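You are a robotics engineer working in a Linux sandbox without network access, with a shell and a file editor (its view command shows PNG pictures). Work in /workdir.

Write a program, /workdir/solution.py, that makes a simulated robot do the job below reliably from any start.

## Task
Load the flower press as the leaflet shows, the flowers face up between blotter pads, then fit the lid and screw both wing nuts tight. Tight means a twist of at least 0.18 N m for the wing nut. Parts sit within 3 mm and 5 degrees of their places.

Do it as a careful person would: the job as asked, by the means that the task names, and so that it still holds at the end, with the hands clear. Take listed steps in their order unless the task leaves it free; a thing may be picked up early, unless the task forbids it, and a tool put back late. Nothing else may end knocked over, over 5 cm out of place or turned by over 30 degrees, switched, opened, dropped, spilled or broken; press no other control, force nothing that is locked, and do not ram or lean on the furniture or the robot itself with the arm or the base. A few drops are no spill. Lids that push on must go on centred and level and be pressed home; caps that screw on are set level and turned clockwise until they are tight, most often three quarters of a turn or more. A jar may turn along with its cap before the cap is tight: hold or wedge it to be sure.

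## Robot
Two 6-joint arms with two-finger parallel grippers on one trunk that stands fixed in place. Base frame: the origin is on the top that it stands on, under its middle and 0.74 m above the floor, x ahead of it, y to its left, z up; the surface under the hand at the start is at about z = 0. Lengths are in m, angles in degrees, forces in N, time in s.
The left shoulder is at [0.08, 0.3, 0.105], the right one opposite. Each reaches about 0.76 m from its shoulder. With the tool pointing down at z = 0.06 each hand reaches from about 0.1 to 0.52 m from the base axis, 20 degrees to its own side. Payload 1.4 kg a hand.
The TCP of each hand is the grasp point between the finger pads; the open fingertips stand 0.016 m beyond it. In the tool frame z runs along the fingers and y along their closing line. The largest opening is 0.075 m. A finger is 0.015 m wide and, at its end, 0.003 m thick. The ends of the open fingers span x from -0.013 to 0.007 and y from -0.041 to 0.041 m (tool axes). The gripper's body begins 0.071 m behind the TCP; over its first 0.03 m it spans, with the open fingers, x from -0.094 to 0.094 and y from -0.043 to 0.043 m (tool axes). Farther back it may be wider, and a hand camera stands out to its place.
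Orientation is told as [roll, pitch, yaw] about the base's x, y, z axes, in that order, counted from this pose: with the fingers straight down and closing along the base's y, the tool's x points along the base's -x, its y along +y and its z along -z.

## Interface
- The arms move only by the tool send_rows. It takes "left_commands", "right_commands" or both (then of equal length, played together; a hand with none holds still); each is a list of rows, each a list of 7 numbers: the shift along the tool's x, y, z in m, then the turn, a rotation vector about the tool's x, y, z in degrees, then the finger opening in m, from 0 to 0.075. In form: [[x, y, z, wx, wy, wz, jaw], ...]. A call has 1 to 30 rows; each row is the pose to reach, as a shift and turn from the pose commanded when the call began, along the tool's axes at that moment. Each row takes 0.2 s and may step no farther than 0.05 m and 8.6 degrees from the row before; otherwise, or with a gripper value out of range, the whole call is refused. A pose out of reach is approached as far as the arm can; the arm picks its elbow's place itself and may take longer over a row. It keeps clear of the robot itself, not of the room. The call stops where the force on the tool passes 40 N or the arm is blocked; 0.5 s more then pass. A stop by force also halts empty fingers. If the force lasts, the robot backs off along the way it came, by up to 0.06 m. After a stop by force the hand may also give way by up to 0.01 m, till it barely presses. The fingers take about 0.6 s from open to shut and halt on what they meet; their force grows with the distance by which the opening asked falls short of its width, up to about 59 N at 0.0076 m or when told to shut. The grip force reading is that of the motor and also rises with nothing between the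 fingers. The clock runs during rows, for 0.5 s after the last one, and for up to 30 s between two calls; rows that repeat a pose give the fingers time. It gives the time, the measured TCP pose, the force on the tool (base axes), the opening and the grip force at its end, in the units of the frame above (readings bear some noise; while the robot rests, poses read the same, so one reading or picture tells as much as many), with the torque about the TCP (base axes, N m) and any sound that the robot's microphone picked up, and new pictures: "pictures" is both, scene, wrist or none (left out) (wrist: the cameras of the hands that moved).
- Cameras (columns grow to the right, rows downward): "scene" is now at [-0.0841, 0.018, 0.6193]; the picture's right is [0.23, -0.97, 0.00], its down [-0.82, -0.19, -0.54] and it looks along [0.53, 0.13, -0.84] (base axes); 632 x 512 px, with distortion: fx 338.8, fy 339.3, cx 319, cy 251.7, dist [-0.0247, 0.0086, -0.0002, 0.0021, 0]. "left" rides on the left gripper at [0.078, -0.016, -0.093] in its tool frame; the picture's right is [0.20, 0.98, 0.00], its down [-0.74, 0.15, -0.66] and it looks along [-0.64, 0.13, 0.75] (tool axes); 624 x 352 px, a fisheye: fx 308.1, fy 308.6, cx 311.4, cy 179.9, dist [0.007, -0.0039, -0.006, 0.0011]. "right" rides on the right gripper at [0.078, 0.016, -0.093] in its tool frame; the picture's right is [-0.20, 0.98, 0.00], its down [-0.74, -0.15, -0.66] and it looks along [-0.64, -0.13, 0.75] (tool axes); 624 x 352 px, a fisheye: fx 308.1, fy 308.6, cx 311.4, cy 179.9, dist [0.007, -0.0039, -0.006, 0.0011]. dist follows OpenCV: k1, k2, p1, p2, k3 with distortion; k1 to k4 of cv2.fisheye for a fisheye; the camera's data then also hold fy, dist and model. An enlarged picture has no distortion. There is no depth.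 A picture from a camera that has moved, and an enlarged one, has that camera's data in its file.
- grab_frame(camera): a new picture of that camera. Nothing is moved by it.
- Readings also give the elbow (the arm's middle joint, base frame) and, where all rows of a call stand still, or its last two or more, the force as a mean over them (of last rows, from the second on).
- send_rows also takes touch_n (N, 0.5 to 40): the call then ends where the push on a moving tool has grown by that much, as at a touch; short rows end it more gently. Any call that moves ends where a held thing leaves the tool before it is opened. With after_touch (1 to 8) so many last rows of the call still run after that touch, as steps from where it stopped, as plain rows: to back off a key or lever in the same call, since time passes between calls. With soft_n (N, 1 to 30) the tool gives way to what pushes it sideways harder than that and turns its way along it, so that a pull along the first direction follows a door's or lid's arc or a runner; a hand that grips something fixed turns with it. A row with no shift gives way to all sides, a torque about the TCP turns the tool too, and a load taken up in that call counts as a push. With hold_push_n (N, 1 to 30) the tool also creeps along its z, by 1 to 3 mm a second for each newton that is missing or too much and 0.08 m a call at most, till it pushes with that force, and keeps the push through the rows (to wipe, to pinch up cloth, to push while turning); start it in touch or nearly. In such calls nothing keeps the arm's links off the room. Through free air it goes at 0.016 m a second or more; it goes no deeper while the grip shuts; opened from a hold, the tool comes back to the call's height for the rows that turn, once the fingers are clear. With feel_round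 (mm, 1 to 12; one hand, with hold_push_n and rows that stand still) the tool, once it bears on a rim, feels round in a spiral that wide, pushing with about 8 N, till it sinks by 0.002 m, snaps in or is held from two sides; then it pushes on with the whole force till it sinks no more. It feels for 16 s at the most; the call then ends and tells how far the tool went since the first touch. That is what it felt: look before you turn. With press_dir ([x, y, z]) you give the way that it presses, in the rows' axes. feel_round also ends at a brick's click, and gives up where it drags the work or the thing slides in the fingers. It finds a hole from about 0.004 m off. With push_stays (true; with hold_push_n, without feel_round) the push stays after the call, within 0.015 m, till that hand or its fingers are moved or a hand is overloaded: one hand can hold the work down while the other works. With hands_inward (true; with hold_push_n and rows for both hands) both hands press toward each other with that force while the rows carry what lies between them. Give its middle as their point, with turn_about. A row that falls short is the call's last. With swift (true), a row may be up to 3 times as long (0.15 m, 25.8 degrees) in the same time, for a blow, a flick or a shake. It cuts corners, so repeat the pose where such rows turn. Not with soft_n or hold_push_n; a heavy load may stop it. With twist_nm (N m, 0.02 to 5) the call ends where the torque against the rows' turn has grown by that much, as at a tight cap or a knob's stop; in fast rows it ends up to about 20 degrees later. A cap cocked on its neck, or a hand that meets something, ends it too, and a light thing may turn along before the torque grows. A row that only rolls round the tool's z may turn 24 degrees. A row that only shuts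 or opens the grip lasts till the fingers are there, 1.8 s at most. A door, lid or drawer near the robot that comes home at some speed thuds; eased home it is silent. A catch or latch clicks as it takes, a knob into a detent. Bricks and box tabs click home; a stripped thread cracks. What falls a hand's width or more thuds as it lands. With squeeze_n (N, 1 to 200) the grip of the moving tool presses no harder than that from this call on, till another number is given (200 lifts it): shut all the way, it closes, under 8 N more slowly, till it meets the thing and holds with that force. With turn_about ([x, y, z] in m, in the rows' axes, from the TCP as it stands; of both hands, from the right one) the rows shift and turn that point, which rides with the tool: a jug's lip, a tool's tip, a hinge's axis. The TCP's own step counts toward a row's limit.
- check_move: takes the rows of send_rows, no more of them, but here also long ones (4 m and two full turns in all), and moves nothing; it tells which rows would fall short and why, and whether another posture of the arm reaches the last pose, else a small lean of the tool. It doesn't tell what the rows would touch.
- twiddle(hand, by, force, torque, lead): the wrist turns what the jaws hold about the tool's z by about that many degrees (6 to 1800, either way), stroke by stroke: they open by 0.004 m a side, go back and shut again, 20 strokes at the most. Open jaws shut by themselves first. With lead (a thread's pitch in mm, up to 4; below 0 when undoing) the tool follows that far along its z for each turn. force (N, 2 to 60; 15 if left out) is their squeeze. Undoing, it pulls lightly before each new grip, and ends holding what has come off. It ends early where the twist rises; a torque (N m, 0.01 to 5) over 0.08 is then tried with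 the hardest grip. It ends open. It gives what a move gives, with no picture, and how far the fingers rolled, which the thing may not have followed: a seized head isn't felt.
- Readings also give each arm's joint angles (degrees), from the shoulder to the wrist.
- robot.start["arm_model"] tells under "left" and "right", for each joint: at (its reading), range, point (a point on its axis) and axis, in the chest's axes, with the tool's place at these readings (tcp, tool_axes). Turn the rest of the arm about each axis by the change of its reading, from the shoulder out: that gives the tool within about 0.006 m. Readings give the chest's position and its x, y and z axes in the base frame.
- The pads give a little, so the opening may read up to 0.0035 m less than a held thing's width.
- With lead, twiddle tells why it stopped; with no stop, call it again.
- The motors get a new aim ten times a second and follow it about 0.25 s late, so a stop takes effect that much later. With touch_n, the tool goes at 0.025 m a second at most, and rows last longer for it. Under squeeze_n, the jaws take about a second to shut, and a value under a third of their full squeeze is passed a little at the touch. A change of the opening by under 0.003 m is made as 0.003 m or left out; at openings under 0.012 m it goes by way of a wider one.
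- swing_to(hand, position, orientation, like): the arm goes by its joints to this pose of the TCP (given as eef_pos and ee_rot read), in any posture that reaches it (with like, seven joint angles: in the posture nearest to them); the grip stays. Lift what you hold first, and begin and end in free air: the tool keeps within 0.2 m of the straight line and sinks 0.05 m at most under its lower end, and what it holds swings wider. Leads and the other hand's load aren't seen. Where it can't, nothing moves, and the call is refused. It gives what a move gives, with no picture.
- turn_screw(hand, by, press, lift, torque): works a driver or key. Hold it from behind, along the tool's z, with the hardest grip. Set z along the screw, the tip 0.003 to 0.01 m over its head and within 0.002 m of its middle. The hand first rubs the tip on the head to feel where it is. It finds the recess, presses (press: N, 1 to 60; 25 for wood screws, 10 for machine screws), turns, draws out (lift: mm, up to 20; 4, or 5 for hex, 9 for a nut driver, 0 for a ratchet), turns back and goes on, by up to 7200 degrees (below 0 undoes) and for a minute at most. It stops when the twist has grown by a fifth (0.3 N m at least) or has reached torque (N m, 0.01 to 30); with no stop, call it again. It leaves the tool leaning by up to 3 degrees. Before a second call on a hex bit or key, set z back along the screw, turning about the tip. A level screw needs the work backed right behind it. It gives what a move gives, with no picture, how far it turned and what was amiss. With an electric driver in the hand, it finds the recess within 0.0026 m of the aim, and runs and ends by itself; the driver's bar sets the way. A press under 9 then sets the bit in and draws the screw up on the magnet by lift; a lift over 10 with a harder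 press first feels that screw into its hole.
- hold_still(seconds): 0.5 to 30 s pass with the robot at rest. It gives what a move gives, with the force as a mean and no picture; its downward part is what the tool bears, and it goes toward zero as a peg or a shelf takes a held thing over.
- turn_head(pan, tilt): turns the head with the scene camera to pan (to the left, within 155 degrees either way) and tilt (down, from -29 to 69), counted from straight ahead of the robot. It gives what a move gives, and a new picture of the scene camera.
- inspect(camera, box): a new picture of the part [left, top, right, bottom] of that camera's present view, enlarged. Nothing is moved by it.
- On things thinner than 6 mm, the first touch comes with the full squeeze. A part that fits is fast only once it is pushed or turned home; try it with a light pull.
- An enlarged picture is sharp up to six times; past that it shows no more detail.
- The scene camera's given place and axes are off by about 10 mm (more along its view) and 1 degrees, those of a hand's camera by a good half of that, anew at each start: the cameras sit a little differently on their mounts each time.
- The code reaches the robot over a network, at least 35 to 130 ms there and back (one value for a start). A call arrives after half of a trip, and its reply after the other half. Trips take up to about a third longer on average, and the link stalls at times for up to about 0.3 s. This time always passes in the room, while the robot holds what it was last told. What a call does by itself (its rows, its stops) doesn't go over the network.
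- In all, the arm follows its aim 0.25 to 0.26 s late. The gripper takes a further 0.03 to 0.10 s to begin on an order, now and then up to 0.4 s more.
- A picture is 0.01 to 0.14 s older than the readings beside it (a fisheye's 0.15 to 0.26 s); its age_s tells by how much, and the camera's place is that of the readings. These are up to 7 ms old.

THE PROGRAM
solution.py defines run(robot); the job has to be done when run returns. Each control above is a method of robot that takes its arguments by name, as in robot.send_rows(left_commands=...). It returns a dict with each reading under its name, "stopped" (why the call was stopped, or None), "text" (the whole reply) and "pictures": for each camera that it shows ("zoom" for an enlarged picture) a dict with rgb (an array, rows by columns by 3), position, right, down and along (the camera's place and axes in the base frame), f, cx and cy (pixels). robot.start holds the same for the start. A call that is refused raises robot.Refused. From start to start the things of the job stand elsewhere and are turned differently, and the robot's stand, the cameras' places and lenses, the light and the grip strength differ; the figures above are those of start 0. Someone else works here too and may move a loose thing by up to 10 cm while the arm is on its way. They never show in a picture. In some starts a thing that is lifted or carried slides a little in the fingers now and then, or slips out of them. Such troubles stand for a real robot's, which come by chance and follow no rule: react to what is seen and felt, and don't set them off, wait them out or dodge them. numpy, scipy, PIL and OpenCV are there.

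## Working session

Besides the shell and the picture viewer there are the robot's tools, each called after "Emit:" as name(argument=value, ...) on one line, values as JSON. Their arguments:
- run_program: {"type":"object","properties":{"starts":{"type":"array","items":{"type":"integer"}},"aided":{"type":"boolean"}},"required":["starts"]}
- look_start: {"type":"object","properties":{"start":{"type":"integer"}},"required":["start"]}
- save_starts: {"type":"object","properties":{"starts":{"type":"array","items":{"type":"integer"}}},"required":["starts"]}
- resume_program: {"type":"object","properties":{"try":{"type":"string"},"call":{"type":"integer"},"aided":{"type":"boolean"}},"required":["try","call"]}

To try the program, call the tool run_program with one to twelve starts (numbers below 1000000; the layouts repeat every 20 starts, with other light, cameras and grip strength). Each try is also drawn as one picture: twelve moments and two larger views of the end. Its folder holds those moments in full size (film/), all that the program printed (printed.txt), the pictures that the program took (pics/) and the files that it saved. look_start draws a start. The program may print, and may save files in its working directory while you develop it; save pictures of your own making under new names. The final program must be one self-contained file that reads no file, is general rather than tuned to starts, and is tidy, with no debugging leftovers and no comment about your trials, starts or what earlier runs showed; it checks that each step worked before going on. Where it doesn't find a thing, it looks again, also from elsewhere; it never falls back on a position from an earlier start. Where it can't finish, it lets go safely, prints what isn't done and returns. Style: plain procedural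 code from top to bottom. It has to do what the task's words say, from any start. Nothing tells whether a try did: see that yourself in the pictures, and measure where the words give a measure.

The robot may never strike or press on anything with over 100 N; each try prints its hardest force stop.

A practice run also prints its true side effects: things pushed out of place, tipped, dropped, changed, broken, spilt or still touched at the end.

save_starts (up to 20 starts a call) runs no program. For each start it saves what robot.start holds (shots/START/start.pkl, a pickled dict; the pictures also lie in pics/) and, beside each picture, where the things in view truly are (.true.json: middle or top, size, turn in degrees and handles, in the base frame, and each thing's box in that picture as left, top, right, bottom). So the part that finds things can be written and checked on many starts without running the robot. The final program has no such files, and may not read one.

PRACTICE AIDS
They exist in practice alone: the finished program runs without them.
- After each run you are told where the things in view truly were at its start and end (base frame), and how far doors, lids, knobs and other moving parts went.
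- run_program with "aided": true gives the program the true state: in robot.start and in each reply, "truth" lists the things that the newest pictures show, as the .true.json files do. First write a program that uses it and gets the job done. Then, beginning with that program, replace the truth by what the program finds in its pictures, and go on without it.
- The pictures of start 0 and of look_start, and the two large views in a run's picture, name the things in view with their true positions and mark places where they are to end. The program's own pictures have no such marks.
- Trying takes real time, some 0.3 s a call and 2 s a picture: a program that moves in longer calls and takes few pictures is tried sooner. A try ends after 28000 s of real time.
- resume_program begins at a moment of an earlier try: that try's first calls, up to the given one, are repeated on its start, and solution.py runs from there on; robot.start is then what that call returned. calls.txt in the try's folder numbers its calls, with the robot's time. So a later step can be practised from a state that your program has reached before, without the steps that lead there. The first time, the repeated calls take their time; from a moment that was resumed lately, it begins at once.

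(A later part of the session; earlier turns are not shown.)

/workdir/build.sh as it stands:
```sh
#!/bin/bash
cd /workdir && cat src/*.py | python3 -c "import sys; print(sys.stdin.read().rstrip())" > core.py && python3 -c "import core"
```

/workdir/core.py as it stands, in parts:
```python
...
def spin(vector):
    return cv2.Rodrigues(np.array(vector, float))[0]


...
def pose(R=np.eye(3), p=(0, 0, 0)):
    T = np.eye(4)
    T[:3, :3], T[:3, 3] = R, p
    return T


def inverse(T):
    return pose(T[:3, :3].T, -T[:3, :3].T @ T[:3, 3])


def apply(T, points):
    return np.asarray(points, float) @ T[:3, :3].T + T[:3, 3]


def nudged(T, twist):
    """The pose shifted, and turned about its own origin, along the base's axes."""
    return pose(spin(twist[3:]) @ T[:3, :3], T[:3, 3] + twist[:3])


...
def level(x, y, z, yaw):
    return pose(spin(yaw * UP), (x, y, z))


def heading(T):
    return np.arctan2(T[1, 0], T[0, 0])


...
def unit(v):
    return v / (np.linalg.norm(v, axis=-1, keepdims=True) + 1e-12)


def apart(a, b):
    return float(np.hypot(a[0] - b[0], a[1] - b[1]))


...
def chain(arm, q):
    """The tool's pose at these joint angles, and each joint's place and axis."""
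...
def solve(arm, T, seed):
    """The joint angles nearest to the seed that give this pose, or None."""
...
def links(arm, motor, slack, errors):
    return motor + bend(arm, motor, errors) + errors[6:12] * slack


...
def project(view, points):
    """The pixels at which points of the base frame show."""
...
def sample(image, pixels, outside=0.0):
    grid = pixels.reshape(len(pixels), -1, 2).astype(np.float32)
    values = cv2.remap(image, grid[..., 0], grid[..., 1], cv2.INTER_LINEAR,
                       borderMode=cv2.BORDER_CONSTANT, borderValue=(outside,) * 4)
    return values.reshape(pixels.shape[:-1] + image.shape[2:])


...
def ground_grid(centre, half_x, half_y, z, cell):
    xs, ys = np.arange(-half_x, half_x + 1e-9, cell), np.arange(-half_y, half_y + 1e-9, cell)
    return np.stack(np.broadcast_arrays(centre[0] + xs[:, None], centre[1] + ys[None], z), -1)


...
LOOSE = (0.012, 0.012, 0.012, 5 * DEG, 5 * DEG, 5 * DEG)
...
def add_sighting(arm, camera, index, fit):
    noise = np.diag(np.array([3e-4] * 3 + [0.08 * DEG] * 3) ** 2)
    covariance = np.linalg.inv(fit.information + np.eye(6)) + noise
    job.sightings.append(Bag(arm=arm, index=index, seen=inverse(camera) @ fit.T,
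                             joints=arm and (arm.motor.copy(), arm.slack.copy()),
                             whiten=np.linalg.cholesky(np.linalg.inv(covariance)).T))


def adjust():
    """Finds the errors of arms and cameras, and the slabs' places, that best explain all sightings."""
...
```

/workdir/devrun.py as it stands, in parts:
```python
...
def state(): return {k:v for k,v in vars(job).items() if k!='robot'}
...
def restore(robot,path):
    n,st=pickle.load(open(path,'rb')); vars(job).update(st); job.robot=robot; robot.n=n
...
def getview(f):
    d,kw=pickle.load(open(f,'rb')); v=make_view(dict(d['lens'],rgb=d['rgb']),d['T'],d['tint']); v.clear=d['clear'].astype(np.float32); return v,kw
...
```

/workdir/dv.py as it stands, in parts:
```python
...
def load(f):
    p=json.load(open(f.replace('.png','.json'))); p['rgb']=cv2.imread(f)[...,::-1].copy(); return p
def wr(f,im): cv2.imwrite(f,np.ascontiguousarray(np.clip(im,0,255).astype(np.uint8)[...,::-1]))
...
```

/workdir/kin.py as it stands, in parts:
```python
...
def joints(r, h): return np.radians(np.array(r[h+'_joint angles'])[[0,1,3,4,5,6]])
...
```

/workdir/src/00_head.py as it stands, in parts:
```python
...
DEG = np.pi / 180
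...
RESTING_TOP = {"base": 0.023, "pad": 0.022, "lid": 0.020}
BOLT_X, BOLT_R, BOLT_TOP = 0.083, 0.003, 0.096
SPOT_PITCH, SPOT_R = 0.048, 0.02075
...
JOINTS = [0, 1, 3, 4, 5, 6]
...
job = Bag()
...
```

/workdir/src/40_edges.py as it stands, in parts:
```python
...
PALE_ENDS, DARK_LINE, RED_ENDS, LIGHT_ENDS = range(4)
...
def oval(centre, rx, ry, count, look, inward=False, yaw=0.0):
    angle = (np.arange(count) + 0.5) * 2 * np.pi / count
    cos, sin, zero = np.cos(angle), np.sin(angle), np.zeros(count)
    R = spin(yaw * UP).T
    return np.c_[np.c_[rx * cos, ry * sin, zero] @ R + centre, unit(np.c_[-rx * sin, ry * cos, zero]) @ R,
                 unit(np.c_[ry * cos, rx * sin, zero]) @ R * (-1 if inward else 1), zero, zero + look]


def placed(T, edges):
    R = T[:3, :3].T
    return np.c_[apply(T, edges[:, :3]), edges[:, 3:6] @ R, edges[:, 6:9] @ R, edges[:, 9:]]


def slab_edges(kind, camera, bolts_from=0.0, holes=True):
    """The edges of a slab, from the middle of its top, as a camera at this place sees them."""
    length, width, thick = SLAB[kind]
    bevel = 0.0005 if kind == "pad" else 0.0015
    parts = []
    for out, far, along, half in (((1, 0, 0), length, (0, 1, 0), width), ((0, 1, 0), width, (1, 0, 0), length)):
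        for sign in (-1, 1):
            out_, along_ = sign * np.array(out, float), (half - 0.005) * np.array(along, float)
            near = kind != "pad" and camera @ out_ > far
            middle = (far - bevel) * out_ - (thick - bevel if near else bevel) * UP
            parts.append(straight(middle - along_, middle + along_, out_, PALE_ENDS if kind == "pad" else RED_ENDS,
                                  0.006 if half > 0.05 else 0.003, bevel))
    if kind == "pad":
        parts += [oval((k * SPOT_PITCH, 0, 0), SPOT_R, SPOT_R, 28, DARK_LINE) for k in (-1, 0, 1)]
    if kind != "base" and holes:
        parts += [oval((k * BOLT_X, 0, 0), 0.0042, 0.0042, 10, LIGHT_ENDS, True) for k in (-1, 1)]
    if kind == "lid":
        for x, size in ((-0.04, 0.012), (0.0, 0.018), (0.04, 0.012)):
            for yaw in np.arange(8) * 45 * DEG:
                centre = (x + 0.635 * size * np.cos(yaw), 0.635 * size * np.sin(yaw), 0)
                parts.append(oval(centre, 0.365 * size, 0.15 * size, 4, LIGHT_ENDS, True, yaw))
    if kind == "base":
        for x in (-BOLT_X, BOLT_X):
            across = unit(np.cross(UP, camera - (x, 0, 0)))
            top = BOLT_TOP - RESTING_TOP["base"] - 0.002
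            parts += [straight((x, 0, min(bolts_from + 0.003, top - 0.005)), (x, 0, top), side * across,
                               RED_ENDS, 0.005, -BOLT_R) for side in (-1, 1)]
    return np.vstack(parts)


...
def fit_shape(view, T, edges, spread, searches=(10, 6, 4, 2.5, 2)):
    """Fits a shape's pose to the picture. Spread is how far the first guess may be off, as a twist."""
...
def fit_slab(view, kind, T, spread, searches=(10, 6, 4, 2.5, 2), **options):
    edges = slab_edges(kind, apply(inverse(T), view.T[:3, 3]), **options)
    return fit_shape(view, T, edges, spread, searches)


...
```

```bash
cd /workdir && cat > tmp/a4.py <<'E'
from devrun import *
v,kw=getview('runs/006_start0/views/0005_001_lid.pkl')
e=slab_edges('lid',apply(inverse(kw['T']),v.T[:3,3])); T=kw['T']
outer=e[e[:,10]==RED_ENDS]
T=fit_shape(v,T,outer,FLAT,(3,2,2)).T
g=ground_grid((0,0),.1,.024,0,0.0001); im=sample(v.rgb,project(v,apply(T,g))); im=im.transpose(1,0,2)
wr('tmp/o.png',im[:,100:-100])
L=im.mean(2); m=(L<0.72*cv2.medianBlur(L.astype(np.uint8),151)).astype(np.uint8)
n,lab,st,c=cv2.connectedComponentsWithStats(m)
for k in range(1,n):
    if st[k,4]>300:
        p=np.argwhere(lab==k)[:,::-1]*.1-[100,24]; w,V=np.linalg.eigh(np.cov(p.T)); print(p.mean(0).round(2),(2*np.sqrt(w)).round(2))
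E
python3 tmp/a4.py
```

```text
[ -0.07 -12.19] [2.79 5.76]
[-9.72 -9.71] [2.86 4.06]
[ 9.53 -9.65] [2.9 4.1]
[-40.05  -8.12] [1.85 3.9 ]
[39.94 -8.13] [1.88 3.86]
[-45.71  -5.74] [1.85 3.9 ]
[-34.37  -5.74] [1.87 3.9 ]
[34.23 -5.75] [1.86 3.91]
[45.64 -5.74] [1.88 3.88]
[-83.19   0.81] [4.15 4.47]
[82.46  0.91] [4.05 4.44]
[12.11 -0.05] [2.75 5.73]
[-12.27  -0.06] [2.76 5.62]
[-48.07  -0.06] [1.84 3.85]
[-32.    -0.06] [1.84 3.87]
[31.89 -0.07] [1.81 3.85]
[47.99 -0.05] [1.84 3.85]
[-45.69   5.62] [1.8 3.8]
[-34.42   5.59] [1.78 3.84]
[34.28  5.63] [1.79 3.86]
[45.59  5.66] [1.75 3.85]
[-40.02   8.02] [1.78 3.86]
[39.95  8.05] [1.79 3.83]
[-9.7   9.63] [2.83 3.96]
[9.66 9.7 ] [2.82 3.87]
[-0.03 12.23] [2.79 5.58]
```

View /workdir/tmp/o.png

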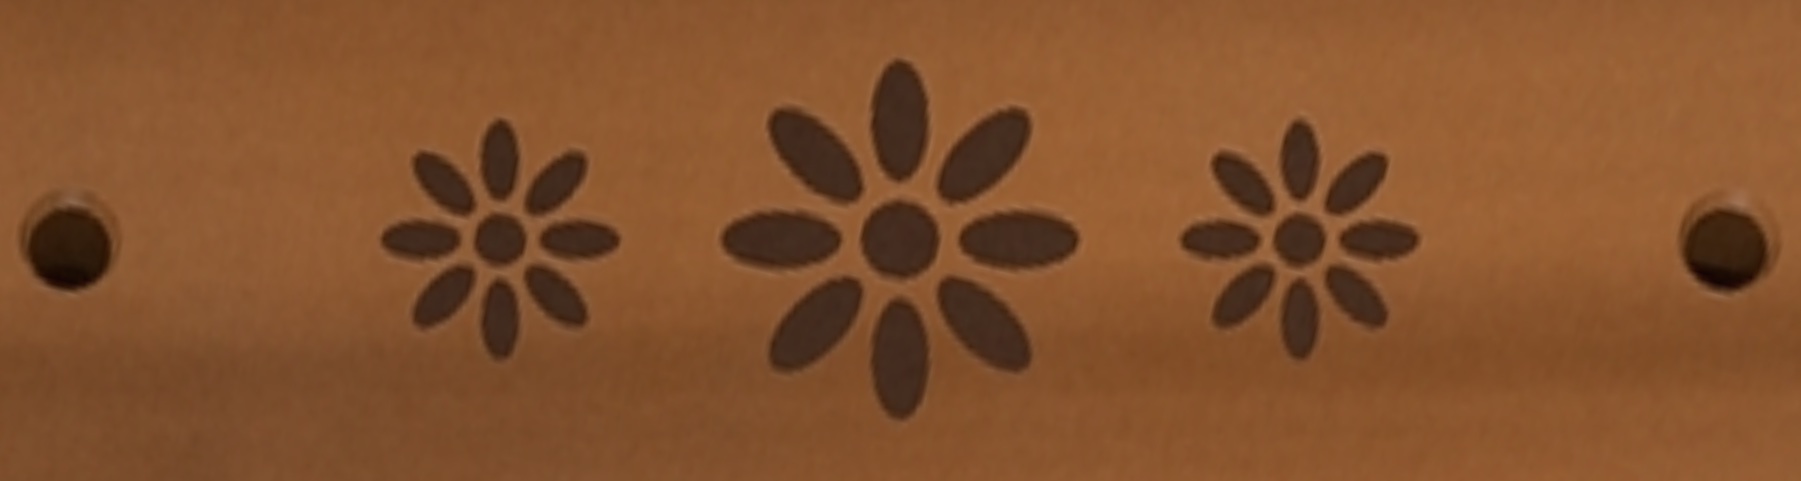

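```bash
cd /workdir && python3 - <<'E'
s=open('/workdir/src/40_edges.py').read()
s=s.replace('bevel = 0.0005 if kind == "pad" else 0.0015','inset, bevel = (0.0002, 0.0) if kind == "pad" else (0.0016, 0.0015)')
s=s.replace('middle = (far - bevel) * out_','middle = (far - inset) * out_')
s=s.replace('parts += [oval((k * BOLT_X, 0, 0), 0.0042, 0.0042, 10, LIGHT_ENDS, True) for k in (-1, 1)]','parts += [oval((k * BOLT_X, 0, -0.7 * bevel), HOLE_R, HOLE_R, 10, LIGHT_ENDS, True) for k in (-1, 1)]')
s=s.replace('''centre = (x + 0.635 * size * np.cos(yaw), 0.635 * size * np.sin(yaw), 0)
                parts.append(oval(centre, 0.365 * size, 0.15 * size, 4, LIGHT_ENDS, True, yaw))''','''centre = (x + size * np.cos(yaw), size * np.sin(yaw), 0)
                parts.append(oval(centre, 0.5 * size, 0.24 * size, 4, LIGHT_ENDS, True, yaw))''')
s=s.replace('((-0.04, 0.012), (0.0, 0.018), (0.04, 0.012))','((-0.04, 0.008), (0.0, 0.012), (0.04, 0.008))')
s=s.replace('RED_ENDS, 0.005, -BOLT_R)','RED_ENDS, 0.005, -0.9 * BOLT_R)')
open('/workdir/src/40_edges.py','w').write(s)
s=open('/workdir/src/00_head.py').read()
s=s.replace('BOLT_X, BOLT_R, BOLT_TOP = 0.083, 0.003, 0.096','BOLT_X, BOLT_R, BOLT_TOP, HOLE_R = 0.083, 0.003, 0.096, 0.0042')
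open('/workdir/src/00_head.py','w').write(s)
E
./build.sh; python3 tmp/a3.py | grep wrist
cat > tmp/a5.py <<'E'
# refit sightings offline, bundle, and compare with truth
from devrun import *
from collections import defaultdict
class R: pass
restore(R,'runs/006_start0/ck_cal.pkl')
log={n:r for n,_,_,r in pickle.load(open('runs/006_start0/log.pkl','rb'))}
old=job.sightings; joints=[]
for s in old:
    if s.arm and (not joints or (joints[-1][1][0]!=s.joints[0]).any()): joints.append((s.arm,s.joints))
for m in job.marks: m.T[2,3]=RESTING_TOP[m.kind]
job.sightings=[]
for f in sorted(glob.glob('runs/006_start0/views/*.pkl')):
    n=int(f.split('/')[-1][:4]); v,kw=getview(f); arm=None
    if n>12:
        nm='left' if n<28 else 'right'; q=np.array(log[n][nm+'_joint angles'])[JOINTS]*DEG
        c=[(a,j) for a,j in joints if a.name==nm and np.abs(j[0]-q).max()<.01]
        if not c: print('skip',f); continue
        arm=c[0][0]; arm.motor,arm.slack=c[0][1]
    fit=fit_slab(v,kw['kind'],kw['T0'],LOOSE,(14,10,6,4,2.5,2) if arm else (24,16,10,6,4,2.5,2))
    if fit.share>.75 and fit.count>55:
        i=min(range(6),key=lambda i:apart(job.marks[i].T[:3,3],kw['T0'][:3,3])); add_sighting(arm,v.T,i,fit); job.sightings[-1].n=n
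    else: print('poor',f[-20:],fit.share,fit.count)
adjust(); print(job.misfit.round(1))
for m in job.marks: print(m.kind,m.T[:3,3],heading(m.T)/DEG)
for a in job.arms: print(a.name,(a.errors[:15]/DEG).round(2),(a.errors[15:18]*1000).round(1),(a.errors[18:]/DEG).round(2))
pickle.dump(state(),open('tmp/cal0.pkl','wb'))
E
python3 tmp/a5.py
```

```text
base bolt_hi     wrist n= 302 found 0.95  px 0.05 +-0.57  mm 0.04
base bolt_lo     wrist n= 440 found 0.97  px -0.03 +-0.61  mm -0.02
base end_far     wrist n= 359 found 0.90  px 0.17 +-0.30  mm 0.19
base end_near    wrist n= 195 found 1.00  px -0.23 +-0.23  mm -0.21
base side_far    wrist n= 757 found 0.98  px 0.12 +-0.27  mm 0.12
base side_near   wrist n= 233 found 1.00  px -0.04 +-0.15  mm -0.04
lid decal        wrist n=1471 found 0.95  px 0.23 +-0.37  mm 0.21
lid end_far      wrist n= 207 found 1.00  px -0.16 +-0.18  mm -0.19
lid end_near     wrist n= 125 found 1.00  px -0.12 +-0.13  mm -0.10
lid hole         wrist n= 223 found 1.00  px 0.16 +-0.27  mm 0.16
lid side_far     wrist n= 492 found 0.94  px 0.07 +-0.46  mm 0.07
lid side_near    wrist n= 425 found 0.99  px -0.00 +-0.14  mm -0.00
pad circle       wrist n=2422 found 1.00  px -0.02 +-0.14  mm -0.01
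pad end_far      wrist n= 422 found 1.00  px -0.03 +-0.20  mm -0.03
pad end_near     wrist n= 129 found 1.00  px 0.13 +-0.11  mm 0.11
pad hole         wrist n= 372 found 1.00  px 0.10 +-0.19  mm 0.09
pad side_far     wrist n=1001 found 1.00  px -0.02 +-0.12  mm -0.01
pad side_near    wrist n= 685 found 1.00  px 0.01 +-0.15  mm 0.01
poor ews/0013_007_lid.pkl 0.6542056074766355 140
poor ews/0013_009_pad.pkl 1.0 38
poor ews/0017_026_lid.pkl 0.6447368421052632 98
poor ews/0017_030_pad.pkl 1.0 53
poor ews/0018_036_pad.pkl 1.0 45
poor ews/0019_037_lid.pkl 0.7063492063492064 89
poor ews/0022_047_lid.pkl 0.5988023952095808 100
poor ews/0023_051_pad.pkl 1.0 27
poor ws/0026_060_base.pkl 1.0 55
[1.5 2.5 0.8 0.8 0.6 1.4 2.8 2.  2.6 1.7 2.1 2.  2.1 2.  3.6 1.4 1.8 1.7 1.3 2.  0.9 1.5 2.2 2.1 1.3 1.3 1.1 2.  1.7 1.5 1.8 3.7 2.1 2.2 1.8 2.  1.4 1.4 1.8 2.3 2.7 1.5
 3.6 2.4 3.1 2.6 4.1 2.3 1.1 2.5 2.  0.9 2.5 1.6 3.5 2.3 3.4 1.8 2.  2.6 1.8 1.6 2.7 2.6 3.7 2.5 2.7 3.2 2.8 2.5 2.7 4.9 2.5 3.1 3.9 2.1 2.8 1.9 1.3]
lid [0.4414 0.1121 0.02  ] 89.10210789736139
base [0.3296 0.1141 0.023 ] 89.13768790383611
pad [0.3652 0.3537 0.022 ] 89.04995226546205
pad [0.2812 0.3551 0.022 ] 89.02687718783233
pad [0.4491 0.3522 0.022 ] 89.08788894559824
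pad [0.1972 0.3567 0.022 ] 88.98728292323622
left [ 0.86 -0.85  0.95 -2.57 -1.   -1.25  0.2   0.   -0.    0.2   0.2   0.2   1.38  1.14  3.41] [-2.8  0.4  1.6] [-0.68  0.37  0.14]
right [-1.58  1.6  -0.31  1.84  0.28 -0.37  0.2  -0.    0.    0.2   0.2   0.2  -0.31  0.05  1.42] [ 1.8 -1.5 -1.3] [ 0.74 -0.26  0.1 ]
```

```bash
cd /workdir && cat > tmp/a6.py <<'E'
from devrun import *
from collections import defaultdict
vars(job).update(pickle.load(open('tmp/cal0.pkl','rb')))
TR={'base':[level(.327,.12,.023,np.pi/2)],'lid':[level(.439,.12,.020,np.pi/2)],'pad':[level(x,.36,.022,np.pi/2) for x in (.191,.275,.359,.443)]}
out=[]
for n in sorted({s.n for s in job.sightings if s.arm}):
    ss=[s for s in job.sightings if s.n==n]; s=max(ss,key=lambda s:np.linalg.det(s.whiten))
    v,_=getview(glob.glob('runs/006_start0/views/%04d*'%n)[0])
    m=job.marks[s.index]; Tt=min(TR[m.kind],key=lambda T:apart(T[:3,3],m.T[:3,3])); v.T=Tt@inverse(s.seen)
    for it in range(2):
        E=np.vstack([placed(T,slab_edges(k,apply(inverse(T),v.T[:3,3]))) for k in TR for T in TR[k] if np.linalg.norm(T[:3,3]-v.T[:3,3])<.45])
        c=pose(p=Tt[:3,3]); r=fit_shape(v,c,placed(inverse(c),E),LOOSE,(8,5,3,2,2)); v.T=c@inverse(r.T)@v.T
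    out.append(dict(n=n,arm=s.arm.name,motor=s.joints[0],slack=s.joints[1],cam=v.T,c=c,info=r.information,count=r.count))
pickle.dump(out,open('tmp/cams0.pkl','wb'))
E
python3 tmp/a6.py; cat > tmp/a7.py <<'E'
from devrun import *
vars(job).update(pickle.load(open('tmp/cal0.pkl','rb')))
out=pickle.load(open('tmp/cams0.pkl','rb'))
U=np.r_[[1000]*3,[1/DEG]*3]
for arm in job.arms:
  O=[o for o in out if o['arm']==arm.name]
  for mode in ('base','shift'):
    def cam(x,o):
        T=eye(arm,o['motor'],o['slack'],x[:21])
        return nudged(np.eye(4),x[21:27])@T if mode=='shift' else T
    def f(x):
        t=[(x[:21]-ERROR_MEAN)/ERROR_SPREAD,x[21:27]/np.r_[[.01]*3,[1*DEG]*3]]
        for o in O:
            W=np.linalg.cholesky(np.linalg.inv(np.linalg.inv(o['info'])+np.diag(np.r_[[3e-4]*3,[.08*DEG]*3]**2))).T
            t.append(W@gap(cam(x,o)@inverse(o['cam'])@o['c'],o['c']))
        return np.concatenate(t)
    r=least_squares(f,np.r_[arm.errors,np.zeros(6)],x_scale=.01); x=r.x
    print(arm.name,mode,'cost %.1f'%(2*r.cost),(x[:6]/DEG).round(2),(x[12:15]/DEG).round(2),(x[15:21]*U).round(2),(x[21:]*U).round(2))
    if mode=='base':
      for o in O:
        C=cam(x,o); q=links(arm,o['motor'],o['slack'],x[:21]); qt=solve(arm,o['cam']@inverse(nudged(arm.mount,x[15:21])),q)
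        print(o['n'],o['count'],(o['motor']/DEG).round(0),(gap(C@inverse(o['cam'])@o['c'],o['c'])*U).round(1),'dq',((qt-q)/DEG).round(2))
E
python3 tmp/a7.py
```

```text
left base cost 636.7 [-0.1  -2.79  2.6  -2.73 -0.83 -1.35] [ 4.12 -0.39  2.71] [-2.21  0.52  1.96 -0.56  0.26  0.13] [0. 0. 0. 0. 0. 0.]
13 445 [  5.  -7. 103.  71.  72. -52.] [ 1.5 -0.5 -0.2 -0.2 -0.1 -0. ] dq [ 0.19 -0.17 -0.08  0.31  0.27  0.15]
14 824 [ -7.  -1. 106.  77.  90. -90.] [ 0.1 -0.5 -0.8  0.  -0.  -0.1] dq [-0.16 -0.05 -0.09  0.16 -0.04 -0.06]
15 628 [-11.   8.  96.  77.  92. -10.] [-0.  -1.4 -0.1  0.1  0.2 -0. ] dq [-0.35 -0.12  0.1  -0.13 -0.11 -0.34]
16 488 [-20.   6. 103.  72.  92.  61.] [ 0.5 -2.6  0.1  0.3  0.1 -0.1] dq [-0.84  0.14 -0.14  0.01 -0.33 -0.73]
17 593 [ -7. -20. 132.  70.  91. -65.] [ 0.4 -0.8 -1.2  0.1 -0.4 -0.2] dq [-0.25  0.39 -0.6   0.62 -0.02 -0.1 ]
18 579 [ -2.  28.  79.  74.  91. -91.] [ 0.2 -1.   0.1 -0.   0.4 -0.1] dq [-0.16 -0.46  0.68 -0.59 -0.01 -0.02]
19 719 [ -16.    4.  108.   74.   77. -105.] [-0.6 -1.7  0.  -0.1  0.1 -0.1] dq [-0.23  0.14 -0.14 -0.04  0.09 -0.15]
21 541 [ -2.   9.  94.  82. 109.  71.] [ 0.4 -0.6  0.2  0.3  0.1 -0.1] dq [-0.41 -0.19  0.19 -0.18 -0.3  -0.33]
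22 371 [-11.  14.  93.  55.  84. -19.] [-0.5 -1.5 -0.9  0.1  0.4  0.1] dq [-0.36 -0.28  0.25 -0.3  -0.3  -0.35]
23 274 [ 29.   9.  93.  79.  91. -60.] [ 0.8  2.4  1.4 -0.1  0.4 -0. ] dq [ 0.74 -0.25  0.58 -0.59  0.32  0.77]
24 220 [ 42.  20.  80.  81.  91. -47.] [ 2.   3.6  1.8 -0.4  0.6 -0.1] dq [ 1.19  0.02  0.5  -0.64  0.76  1.31]
25 697 [28. 24. 73. 82. 91. 19.] [ 1.9  1.4  1.2 -0.2  0.4  0.1] dq [ 0.58 -0.62  1.05 -0.67  0.36  0.5 ]
26 632 [25. 22. 76. 82. 91. 71.] [ 1.4  0.4  0.7 -0.1  0.2 -0.1] dq [ 0.27 -0.45  0.79 -0.47  0.15  0.33]
left shift cost 50.9 [ 0.04  0.02 -0.46 -1.21 -0.95 -1.37] [0.82 0.66 0.83] [-2.87  0.67  0.62 -0.57  0.36  0.13] [-4.03  0.34 -9.26  0.11 -0.7   0.22]
right base cost 216.6 [-0.76  2.02 -1.71  1.8   0.53 -0.52] [-0.95  2.87  2.72] [ 1.06 -1.93  0.81  0.66 -0.1   0.12] [0. 0. 0. 0. 0. 0.]
28 297 [56.  6. 94. 49. 90.  1.] [ 0.6 -0.4  0.5 -0.2  0.3 -0.2] dq [ 0.12 -0.54  0.99 -0.84  0.05 -0.16]
29 287 [ 47.  33.  55.  70.  72. -40.] [-0.3 -0.  -0.8  0.4 -0.1  0.1] dq [ 0.13  0.86 -1.8   1.21  0.24  0.22]
30 810 [ 62.  32.  58.  66. 102.  29.] [ 0.1 -0.3  1.1  0.   0.3  0. ] dq [ 0.22 -0.28  0.78 -0.61  0.35  0.11]
31 310 [ 44. -27. 120.  47.  71. -21.] [ 0.8 -0.   0.7 -0.4  0.2 -0.3] dq [-0.55 -0.7   1.2  -0.76 -0.67 -0.64]
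32 474 [ 54.  38.  49.  80.  82. -46.] [-0.6  0.5 -0.2  0.3 -0.1  0.2] dq [ 0.02  0.71 -1.37  0.94  0.19  0.22]
33 331 [ 65.  36.  54.  77. 106.   5.] [0.2 0.3 0.5 0.2 0.2 0.1] dq [ 0.19  0.01  0.25 -0.14  0.31  0.23]
34 315 [ 34.  23.  78.  58.  54. -40.] [ 0.1 -1.  -1.4  0.1 -0.3 -0.1] dq [ 0.08  0.59 -1.33  1.   -0.03  0.04]
35 306 [ 44.  35.  53.  80.  65. -76.] [-1.  -0.1 -1.1  0.6 -0.3  0.2] dq [ 0.07  1.69 -3.33  2.16  0.24  0.23]
36 522 [53. 11. 92. 45. 85. 49.] [-0.3  0.3  0.5 -0.   0.4  0.1] dq [ 0.18 -0.34  0.63 -0.54  0.38  0.09]
right shift cost 27.0 [-0.6   0.28  0.3   2.1  -0.21  0.36] [ 0.56 -0.38 -0.26] [ 1.96 -2.1  -3.16  0.54 -0.39  0.24] [  9.78  -0.57 -11.27  -0.83  -1.02   0.43]
```

```bash
cd /workdir && cat > tmp/a8.py <<'E'
from devrun import *
vars(job).update(pickle.load(open('tmp/cal0.pkl','rb')))
out=pickle.load(open('tmp/cams0.pkl','rb'))
U=np.r_[[1000]*3,[1/DEG]*3]
def columns(arm,o):
    e=ERROR_MEAN.copy(); e[:6]=arm.errors[:6]*0
    q=links(arm,o['motor'],o['slack'],e); T,P,A=chain(arm,q); C=T@arm.mount
    Rs=[np.eye(3)]
    for a,t in zip(arm.axes,q-arm.zero): Rs.append(Rs[-1]@spin(a*t))
    return q,T,P,A,C,Rs
def fk(arm,o,p):
    a=copy.copy(arm); a.points=arm.points.copy(); a.axes=arm.axes.copy(); a.home=arm.home.copy()
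    m=o['motor']; g=lambda k:p.get(k,0.)
    T0,P,A=chain(arm,m); lever=np.cross(A[1:4],P[5]-P[1:4])@-UP
    q=m+ERROR_MEAN[6:12]*o['slack']+np.array([g('off%d'%j)+g('gain%d'%j)*(m[j]-arm.zero[j])+g('play%d'%j)*o['slack'][j] for j in range(6)])
    q[1:4]+=np.array([g('sag%d'%j) for j in (1,2,3)])*lever
    M=np.eye(4)
    for j in range(6):
        d=np.array([g('%s%d'%(k,j)) for k in('tx','ty','tz','rx','ry','rz')])
        if d.any():
            Z=Z0[arm.name][j]; R=spin(Z@d[3:]); M=M@pose(R,arm.points[j]-R@arm.points[j]+Z@d[:3])
        R=spin(arm.axes[j]*(q[j]-arm.zero[j])); M=M@pose(R,arm.points[j]-R@arm.points[j])
    return M@arm.home@nudged(arm.mount,np.array([g('cam%d'%k) for k in range(6)]))
Z0={}
for arm in job.arms:
    Z0[arm.name]=[]
    for j in range(6):
        x=unit(arm.points[j]-arm.points[j-1]) if j in(2,3) else np.array([1.,0,0]); y=np.array([0,1.,0]); y=unit(y-x*(x@y)); Z0[arm.name].append(np.c_[x,y,np.cross(x,y)])
def sp(k): return .01 if k[0]=='t' or k in('cam0','cam1','cam2') else .3*DEG if k.startswith('play') else 3*DEG
def fit(arm,keys,O):
    Ws=[np.linalg.cholesky(np.linalg.inv(np.linalg.inv(o['info'])+np.diag(np.r_[[2e-4]*3,[.05*DEG]*3]**2))).T for o in O]
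    S=np.array([sp(k) for k in keys])
    def f(x):
        p=dict(zip(keys,x*S)); return np.concatenate([x]+[W@gap(fk(arm,o,p)@inverse(o['cam'])@o['c'],o['c']) for W,o in zip(Ws,O)])
    r=least_squares(f,np.zeros(len(keys)),method='lm',ftol=1e-4); return 2*r.cost,dict(zip(keys,r.x*S))
show=lambda p:{k:round(v*(1000 if sp(k)==.01 else 1/DEG),2) for k,v in p.items()}
if __name__=='__main__':
  B=['off%d'%j for j in range(6)]+['cam%d'%j for j in range(6)]+['sag1','sag2','sag3']
  ext={'basetilt':['rx0','ry0'],'basexy':['tx0','ty0'],'basez':['tz0'],'basexyz':['tx0','ty0','tz0'],'base':['tx0','ty0','tz0','rx0','ry0'],'len':['tx2','tx3'],'gain':['gain%d'%j for j in range(6)],'play':['play%d'%j for j in range(6)],'sh':['tx1','ty1','tz1'],'twist':['rx2','rx3','rx1'],'gain0':['gain0']}
  for arm in job.arms:
    O=[o for o in out if o['arm']==arm.name]
    for nm,e in ext.items():
        c,p=fit(arm,B+e,O); print(arm.name,nm,'%.0f'%c,show({k:p[k] for k in e}))
E
python3 tmp/a8.py
```

```text
left basetilt 1149 {'rx0': np.float64(0.23), 'ry0': np.float64(0.08)}
left basexy 257 {'tx0': np.float64(-5.2), 'ty0': np.float64(1.34)}
left basez 1065 {'tz0': np.float64(-10.73)}
left basexyz 199 {'tx0': np.float64(-5.4), 'ty0': np.float64(0.35), 'tz0': np.float64(-8.36)}
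left base 89 {'tx0': np.float64(-5.92), 'ty0': np.float64(0.42), 'tz0': np.float64(-7.72), 'rx0': np.float64(0.11), 'ry0': np.float64(-0.69)}
left len 1028 {'tx2': np.float64(-1.36), 'tx3': np.float64(-4.96)}
left gain 433 {'gain0': np.float64(0.71), 'gain1': np.float64(2.0), 'gain2': np.float64(-0.07), 'gain3': np.float64(0.05), 'gain4': np.float64(-0.96), 'gain5': np.float64(0.03)}
left play 1197 {'play0': np.float64(0.0), 'play1': np.float64(0.03), 'play2': np.float64(-0.03), 'play3': np.float64(-0.03), 'play4': np.float64(0.01), 'play5': np.float64(0.01)}
left sh 856 {'tx1': np.float64(-6.45), 'ty1': np.float64(2.63), 'tz1': np.float64(-11.03)}
left twist 1164 {'rx2': np.float64(-0.27), 'rx3': np.float64(0.29), 'rx1': np.float64(0.37)}
left gain0 541 {'gain0': np.float64(0.71)}
right basetilt 131 {'rx0': np.float64(-0.08), 'ry0': np.float64(-1.18)}
right basexy 298 {'tx0': np.float64(1.69), 'ty0': np.float64(3.66)}
right basez 330 {'tz0': np.float64(3.85)}
right basexyz 289 {'tx0': np.float64(3.32), 'ty0': np.float64(5.58), 'tz0': np.float64(-5.65)}
right base 38 {'tx0': np.float64(11.23), 'ty0': np.float64(1.09), 'tz0': np.float64(-6.19), 'rx0': np.float64(-0.91), 'ry0': np.float64(-1.01)}
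right len 270 {'tx2': np.float64(3.45), 'tx3': np.float64(-0.08)}
right gain 257 {'gain0': np.float64(-0.12), 'gain1': np.float64(1.2), 'gain2': np.float64(0.71), 'gain3': np.float64(1.28), 'gain4': np.float64(0.44), 'gain5': np.float64(-0.1)}
right play 342 {'play0': np.float64(0.01), 'play1': np.float64(-0.02), 'play2': np.float64(0.02), 'play3': np.float64(0.02), 'play4': np.float64(-0.0), 'play5': np.float64(0.0)}
right sh 260 {'tx1': np.float64(6.11), 'ty1': np.float64(3.24), 'tz1': np.float64(0.31)}
right twist 312 {'rx2': np.float64(0.04), 'rx3': np.float64(0.04), 'rx1': np.float64(-0.51)}
right gain0 336 {'gain0': np.float64(-0.28)}
```

```bash
cd /workdir && cat > tmp/a9.py <<'E'
import sys; sys.path.insert(0,'tmp')
from a8 import *
show=lambda p:{k:float(round(v*(1000 if sp(k)==.01 else 1/DEG),2)) for k,v in p.items()}
B=['off%d'%j for j in range(6)]+['cam%d'%j for j in range(6)]+['sag1','sag2','sag3','tx0','ty0','tz0','rx0','ry0']
arm=job.left; O=[o for o in out if o['arm']==arm.name]
c,p=fit(arm,B,O); print(c,show(p))
for o in O: print(o['n'],(gap(fk(arm,o,p)@inverse(o['cam'])@o['c'],o['c'])*U).round(2))
cand=['%s%d'%(k,j) for k in('tx','ty','tz','rx','rz','ry','gain','play') for j in range(6)]
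r=[]
for k in cand:
    if k not in B:
        c2,p2=fit(arm,B+[k],O); r.append((c2,k,show(p2)[k]))
print([(round(a),b,c) for a,b,c in sorted(r)[:10]])
E
time python3 tmp/a9.py
```

```text
88.66173066343143 {'off0': -0.18, 'off1': -0.01, 'off2': -0.3, 'off3': -1.23, 'off4': -0.95, 'off5': -0.87, 'cam0': -2.74, 'cam1': 1.7, 'cam2': 0.73, 'cam3': -0.56, 'cam4': 0.36, 'cam5': 0.62, 'sag1': 0.87, 'sag2': 0.16, 'sag3': 1.99, 'tx0': -5.92, 'ty0': 0.42, 'tz0': -7.72, 'rx0': 0.11, 'ry0': -0.69}
13 [ 0.06 -0.34  0.22 -0.08 -0.01  0.02]
14 [ 0.04  0.17 -0.49  0.06 -0.02 -0.03]
15 [-0.17  0.21 -0.08 -0.03  0.11  0.05]
16 [ 0.26  0.04 -0.1   0.01 -0.05 -0.05]
17 [ 0.25 -0.09 -0.11  0.02 -0.06 -0.09]
18 [ 0.08 -0.67  0.15  0.08 -0.04 -0.08]
19 [-0.16  0.27  0.17 -0.18 -0.03 -0.01]
21 [-0.2  -0.04  0.12  0.2   0.02 -0.02]
22 [-0.38  0.35  0.13  0.05  0.14  0.09]
23 [-0.27  0.05  0.39  0.23  0.24  0.03]
24 [-0.03  0.74  0.58 -0.06  0.28 -0.08]
25 [ 0.4  -0.01  0.1   0.    0.12  0.12]
26 [-0.02 -0.48  0.06  0.01 -0.06 -0.  ]
[(71, 'gain4', -0.58), (86, 'rz3', -0.14), (87, 'tx4', -0.72), (87, 'tx5', -0.72), (87, 'ry4', -0.52), (87, 'tx1', -0.71), (87, 'rz4', -0.1), (88, 'tx3', -0.46), (88, 'rx2', -0.08), (88, 'rx1', 0.09)]
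real	0m19.902s
user	0m19.575s
sys	0m0.073s
```

```bash
cd /workdir && sed -i 's/    T0,P,A=chain(arm,m); lever=np.cross(A\[1:4\],P\[5\]-P\[1:4\])@-UP/    T0,P,A=chain(arm,m); lever=np.cross(A[1:5],apply(T0,MASS)-P[1:5])@-UP/; s/    q\[1:4\]+=np.array(\[g(.sag%d.%j) for j in (1,2,3)\])\*lever/    q[1:5]+=np.array([g("sag%d"%j) for j in (1,2,3,4)])*lever/; s/^Z0={}/Z0={}; MASS=np.array([-.0445,0,-.1])/; s/else .3\*DEG if k.startswith(.play.) else 3\*DEG/else .3*DEG if k.startswith("play") else 10*DEG if k.startswith("sag") else 3*DEG/' tmp/a8.py && cat > tmp/a9.py <<'E'
import sys; sys.path.insert(0,'tmp')
from a8 import *
show=lambda p:{k:float(round(v*(1000 if sp(k)==.01 else 1/DEG),2)) for k,v in p.items()}
B=['off%d'%j for j in range(6)]+['cam%d'%j for j in range(6)]+['sag1','sag2','sag3','sag4','tx0','ty0','tz0','rx0','ry0']
print(job.left.points.round(3),job.left.home[:3,3])
for arm in job.arms:
  O=[o for o in out if o['arm']==arm.name]
  for m in ([-.0445,0,-.1],[-.02,0,-.1],[0,0,-.1],[-.02,0,-.06]):
    MASS[:]=m; c,p=fit(arm,B,O); s=show(p); print(m,round(c),[s['sag%d'%j] for j in (1,2,3,4)])
  print(s)
E
time python3 tmp/a9.py
```

```text
[[0.06  0.3   0.064]
 [0.08  0.3   0.105]
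 [0.191 0.298 0.344]
 [0.443 0.295 0.356]
 [0.482 0.295 0.282]
 [0.443 0.294 0.247]] [0.3983 0.2917 0.116 ]
[-0.0445, 0, -0.1] 67 [0.87, -1.24, 6.75, 10.34]
[-0.02, 0, -0.1] 71 [0.96, -1.03, 5.6, 7.01]
[0, 0, -0.1] 71 [1.0, -1.0, 5.43, 5.77]
[-0.02, 0, -0.06] 67 [0.94, -1.15, 5.09, 5.67]
{'off0': -0.18, 'off1': -0.0, 'off2': 0.01, 'off3': -1.22, 'off4': -0.93, 'off5': -0.88, 'cam0': -2.36, 'cam1': 1.67, 'cam2': 3.56, 'cam3': -0.57, 'cam4': 0.43, 'cam5': 0.62, 'sag1': 0.94, 'sag2': -1.15, 'sag3': 5.09, 'sag4': 5.67, 'tx0': -5.97, 'ty0': 0.38, 'tz0': -4.61, 'rx0': 0.1, 'ry0': -0.68}
[-0.0445, 0, -0.1] 35 [0.88, -1.54, 1.57, 7.28]
[-0.02, 0, -0.1] 35 [0.85, -0.87, -0.11, 5.16]
[0, 0, -0.1] 36 [0.61, -0.46, -1.72, 0.36]
[-0.02, 0, -0.06] 34 [1.03, -1.21, 0.98, 5.71]
{'off0': -0.14, 'off1': 0.57, 'off2': 0.86, 'off3': 1.99, 'off4': -0.27, 'off5': 0.13, 'cam0': 2.04, 'cam1': -1.66, 'cam2': -1.84, 'cam3': 0.51, 'cam4': -0.33, 'cam5': 0.5, 'sag1': 1.03, 'sag2': -1.21, 'sag3': 0.98, 'sag4': 5.71, 'tx0': 11.88, 'ty0': 1.71, 'tz0': -5.43, 'rx0': -0.21, 'ry0': -1.56}
real	0m3.420s
user	0m3.374s
sys	0m0.128s
```

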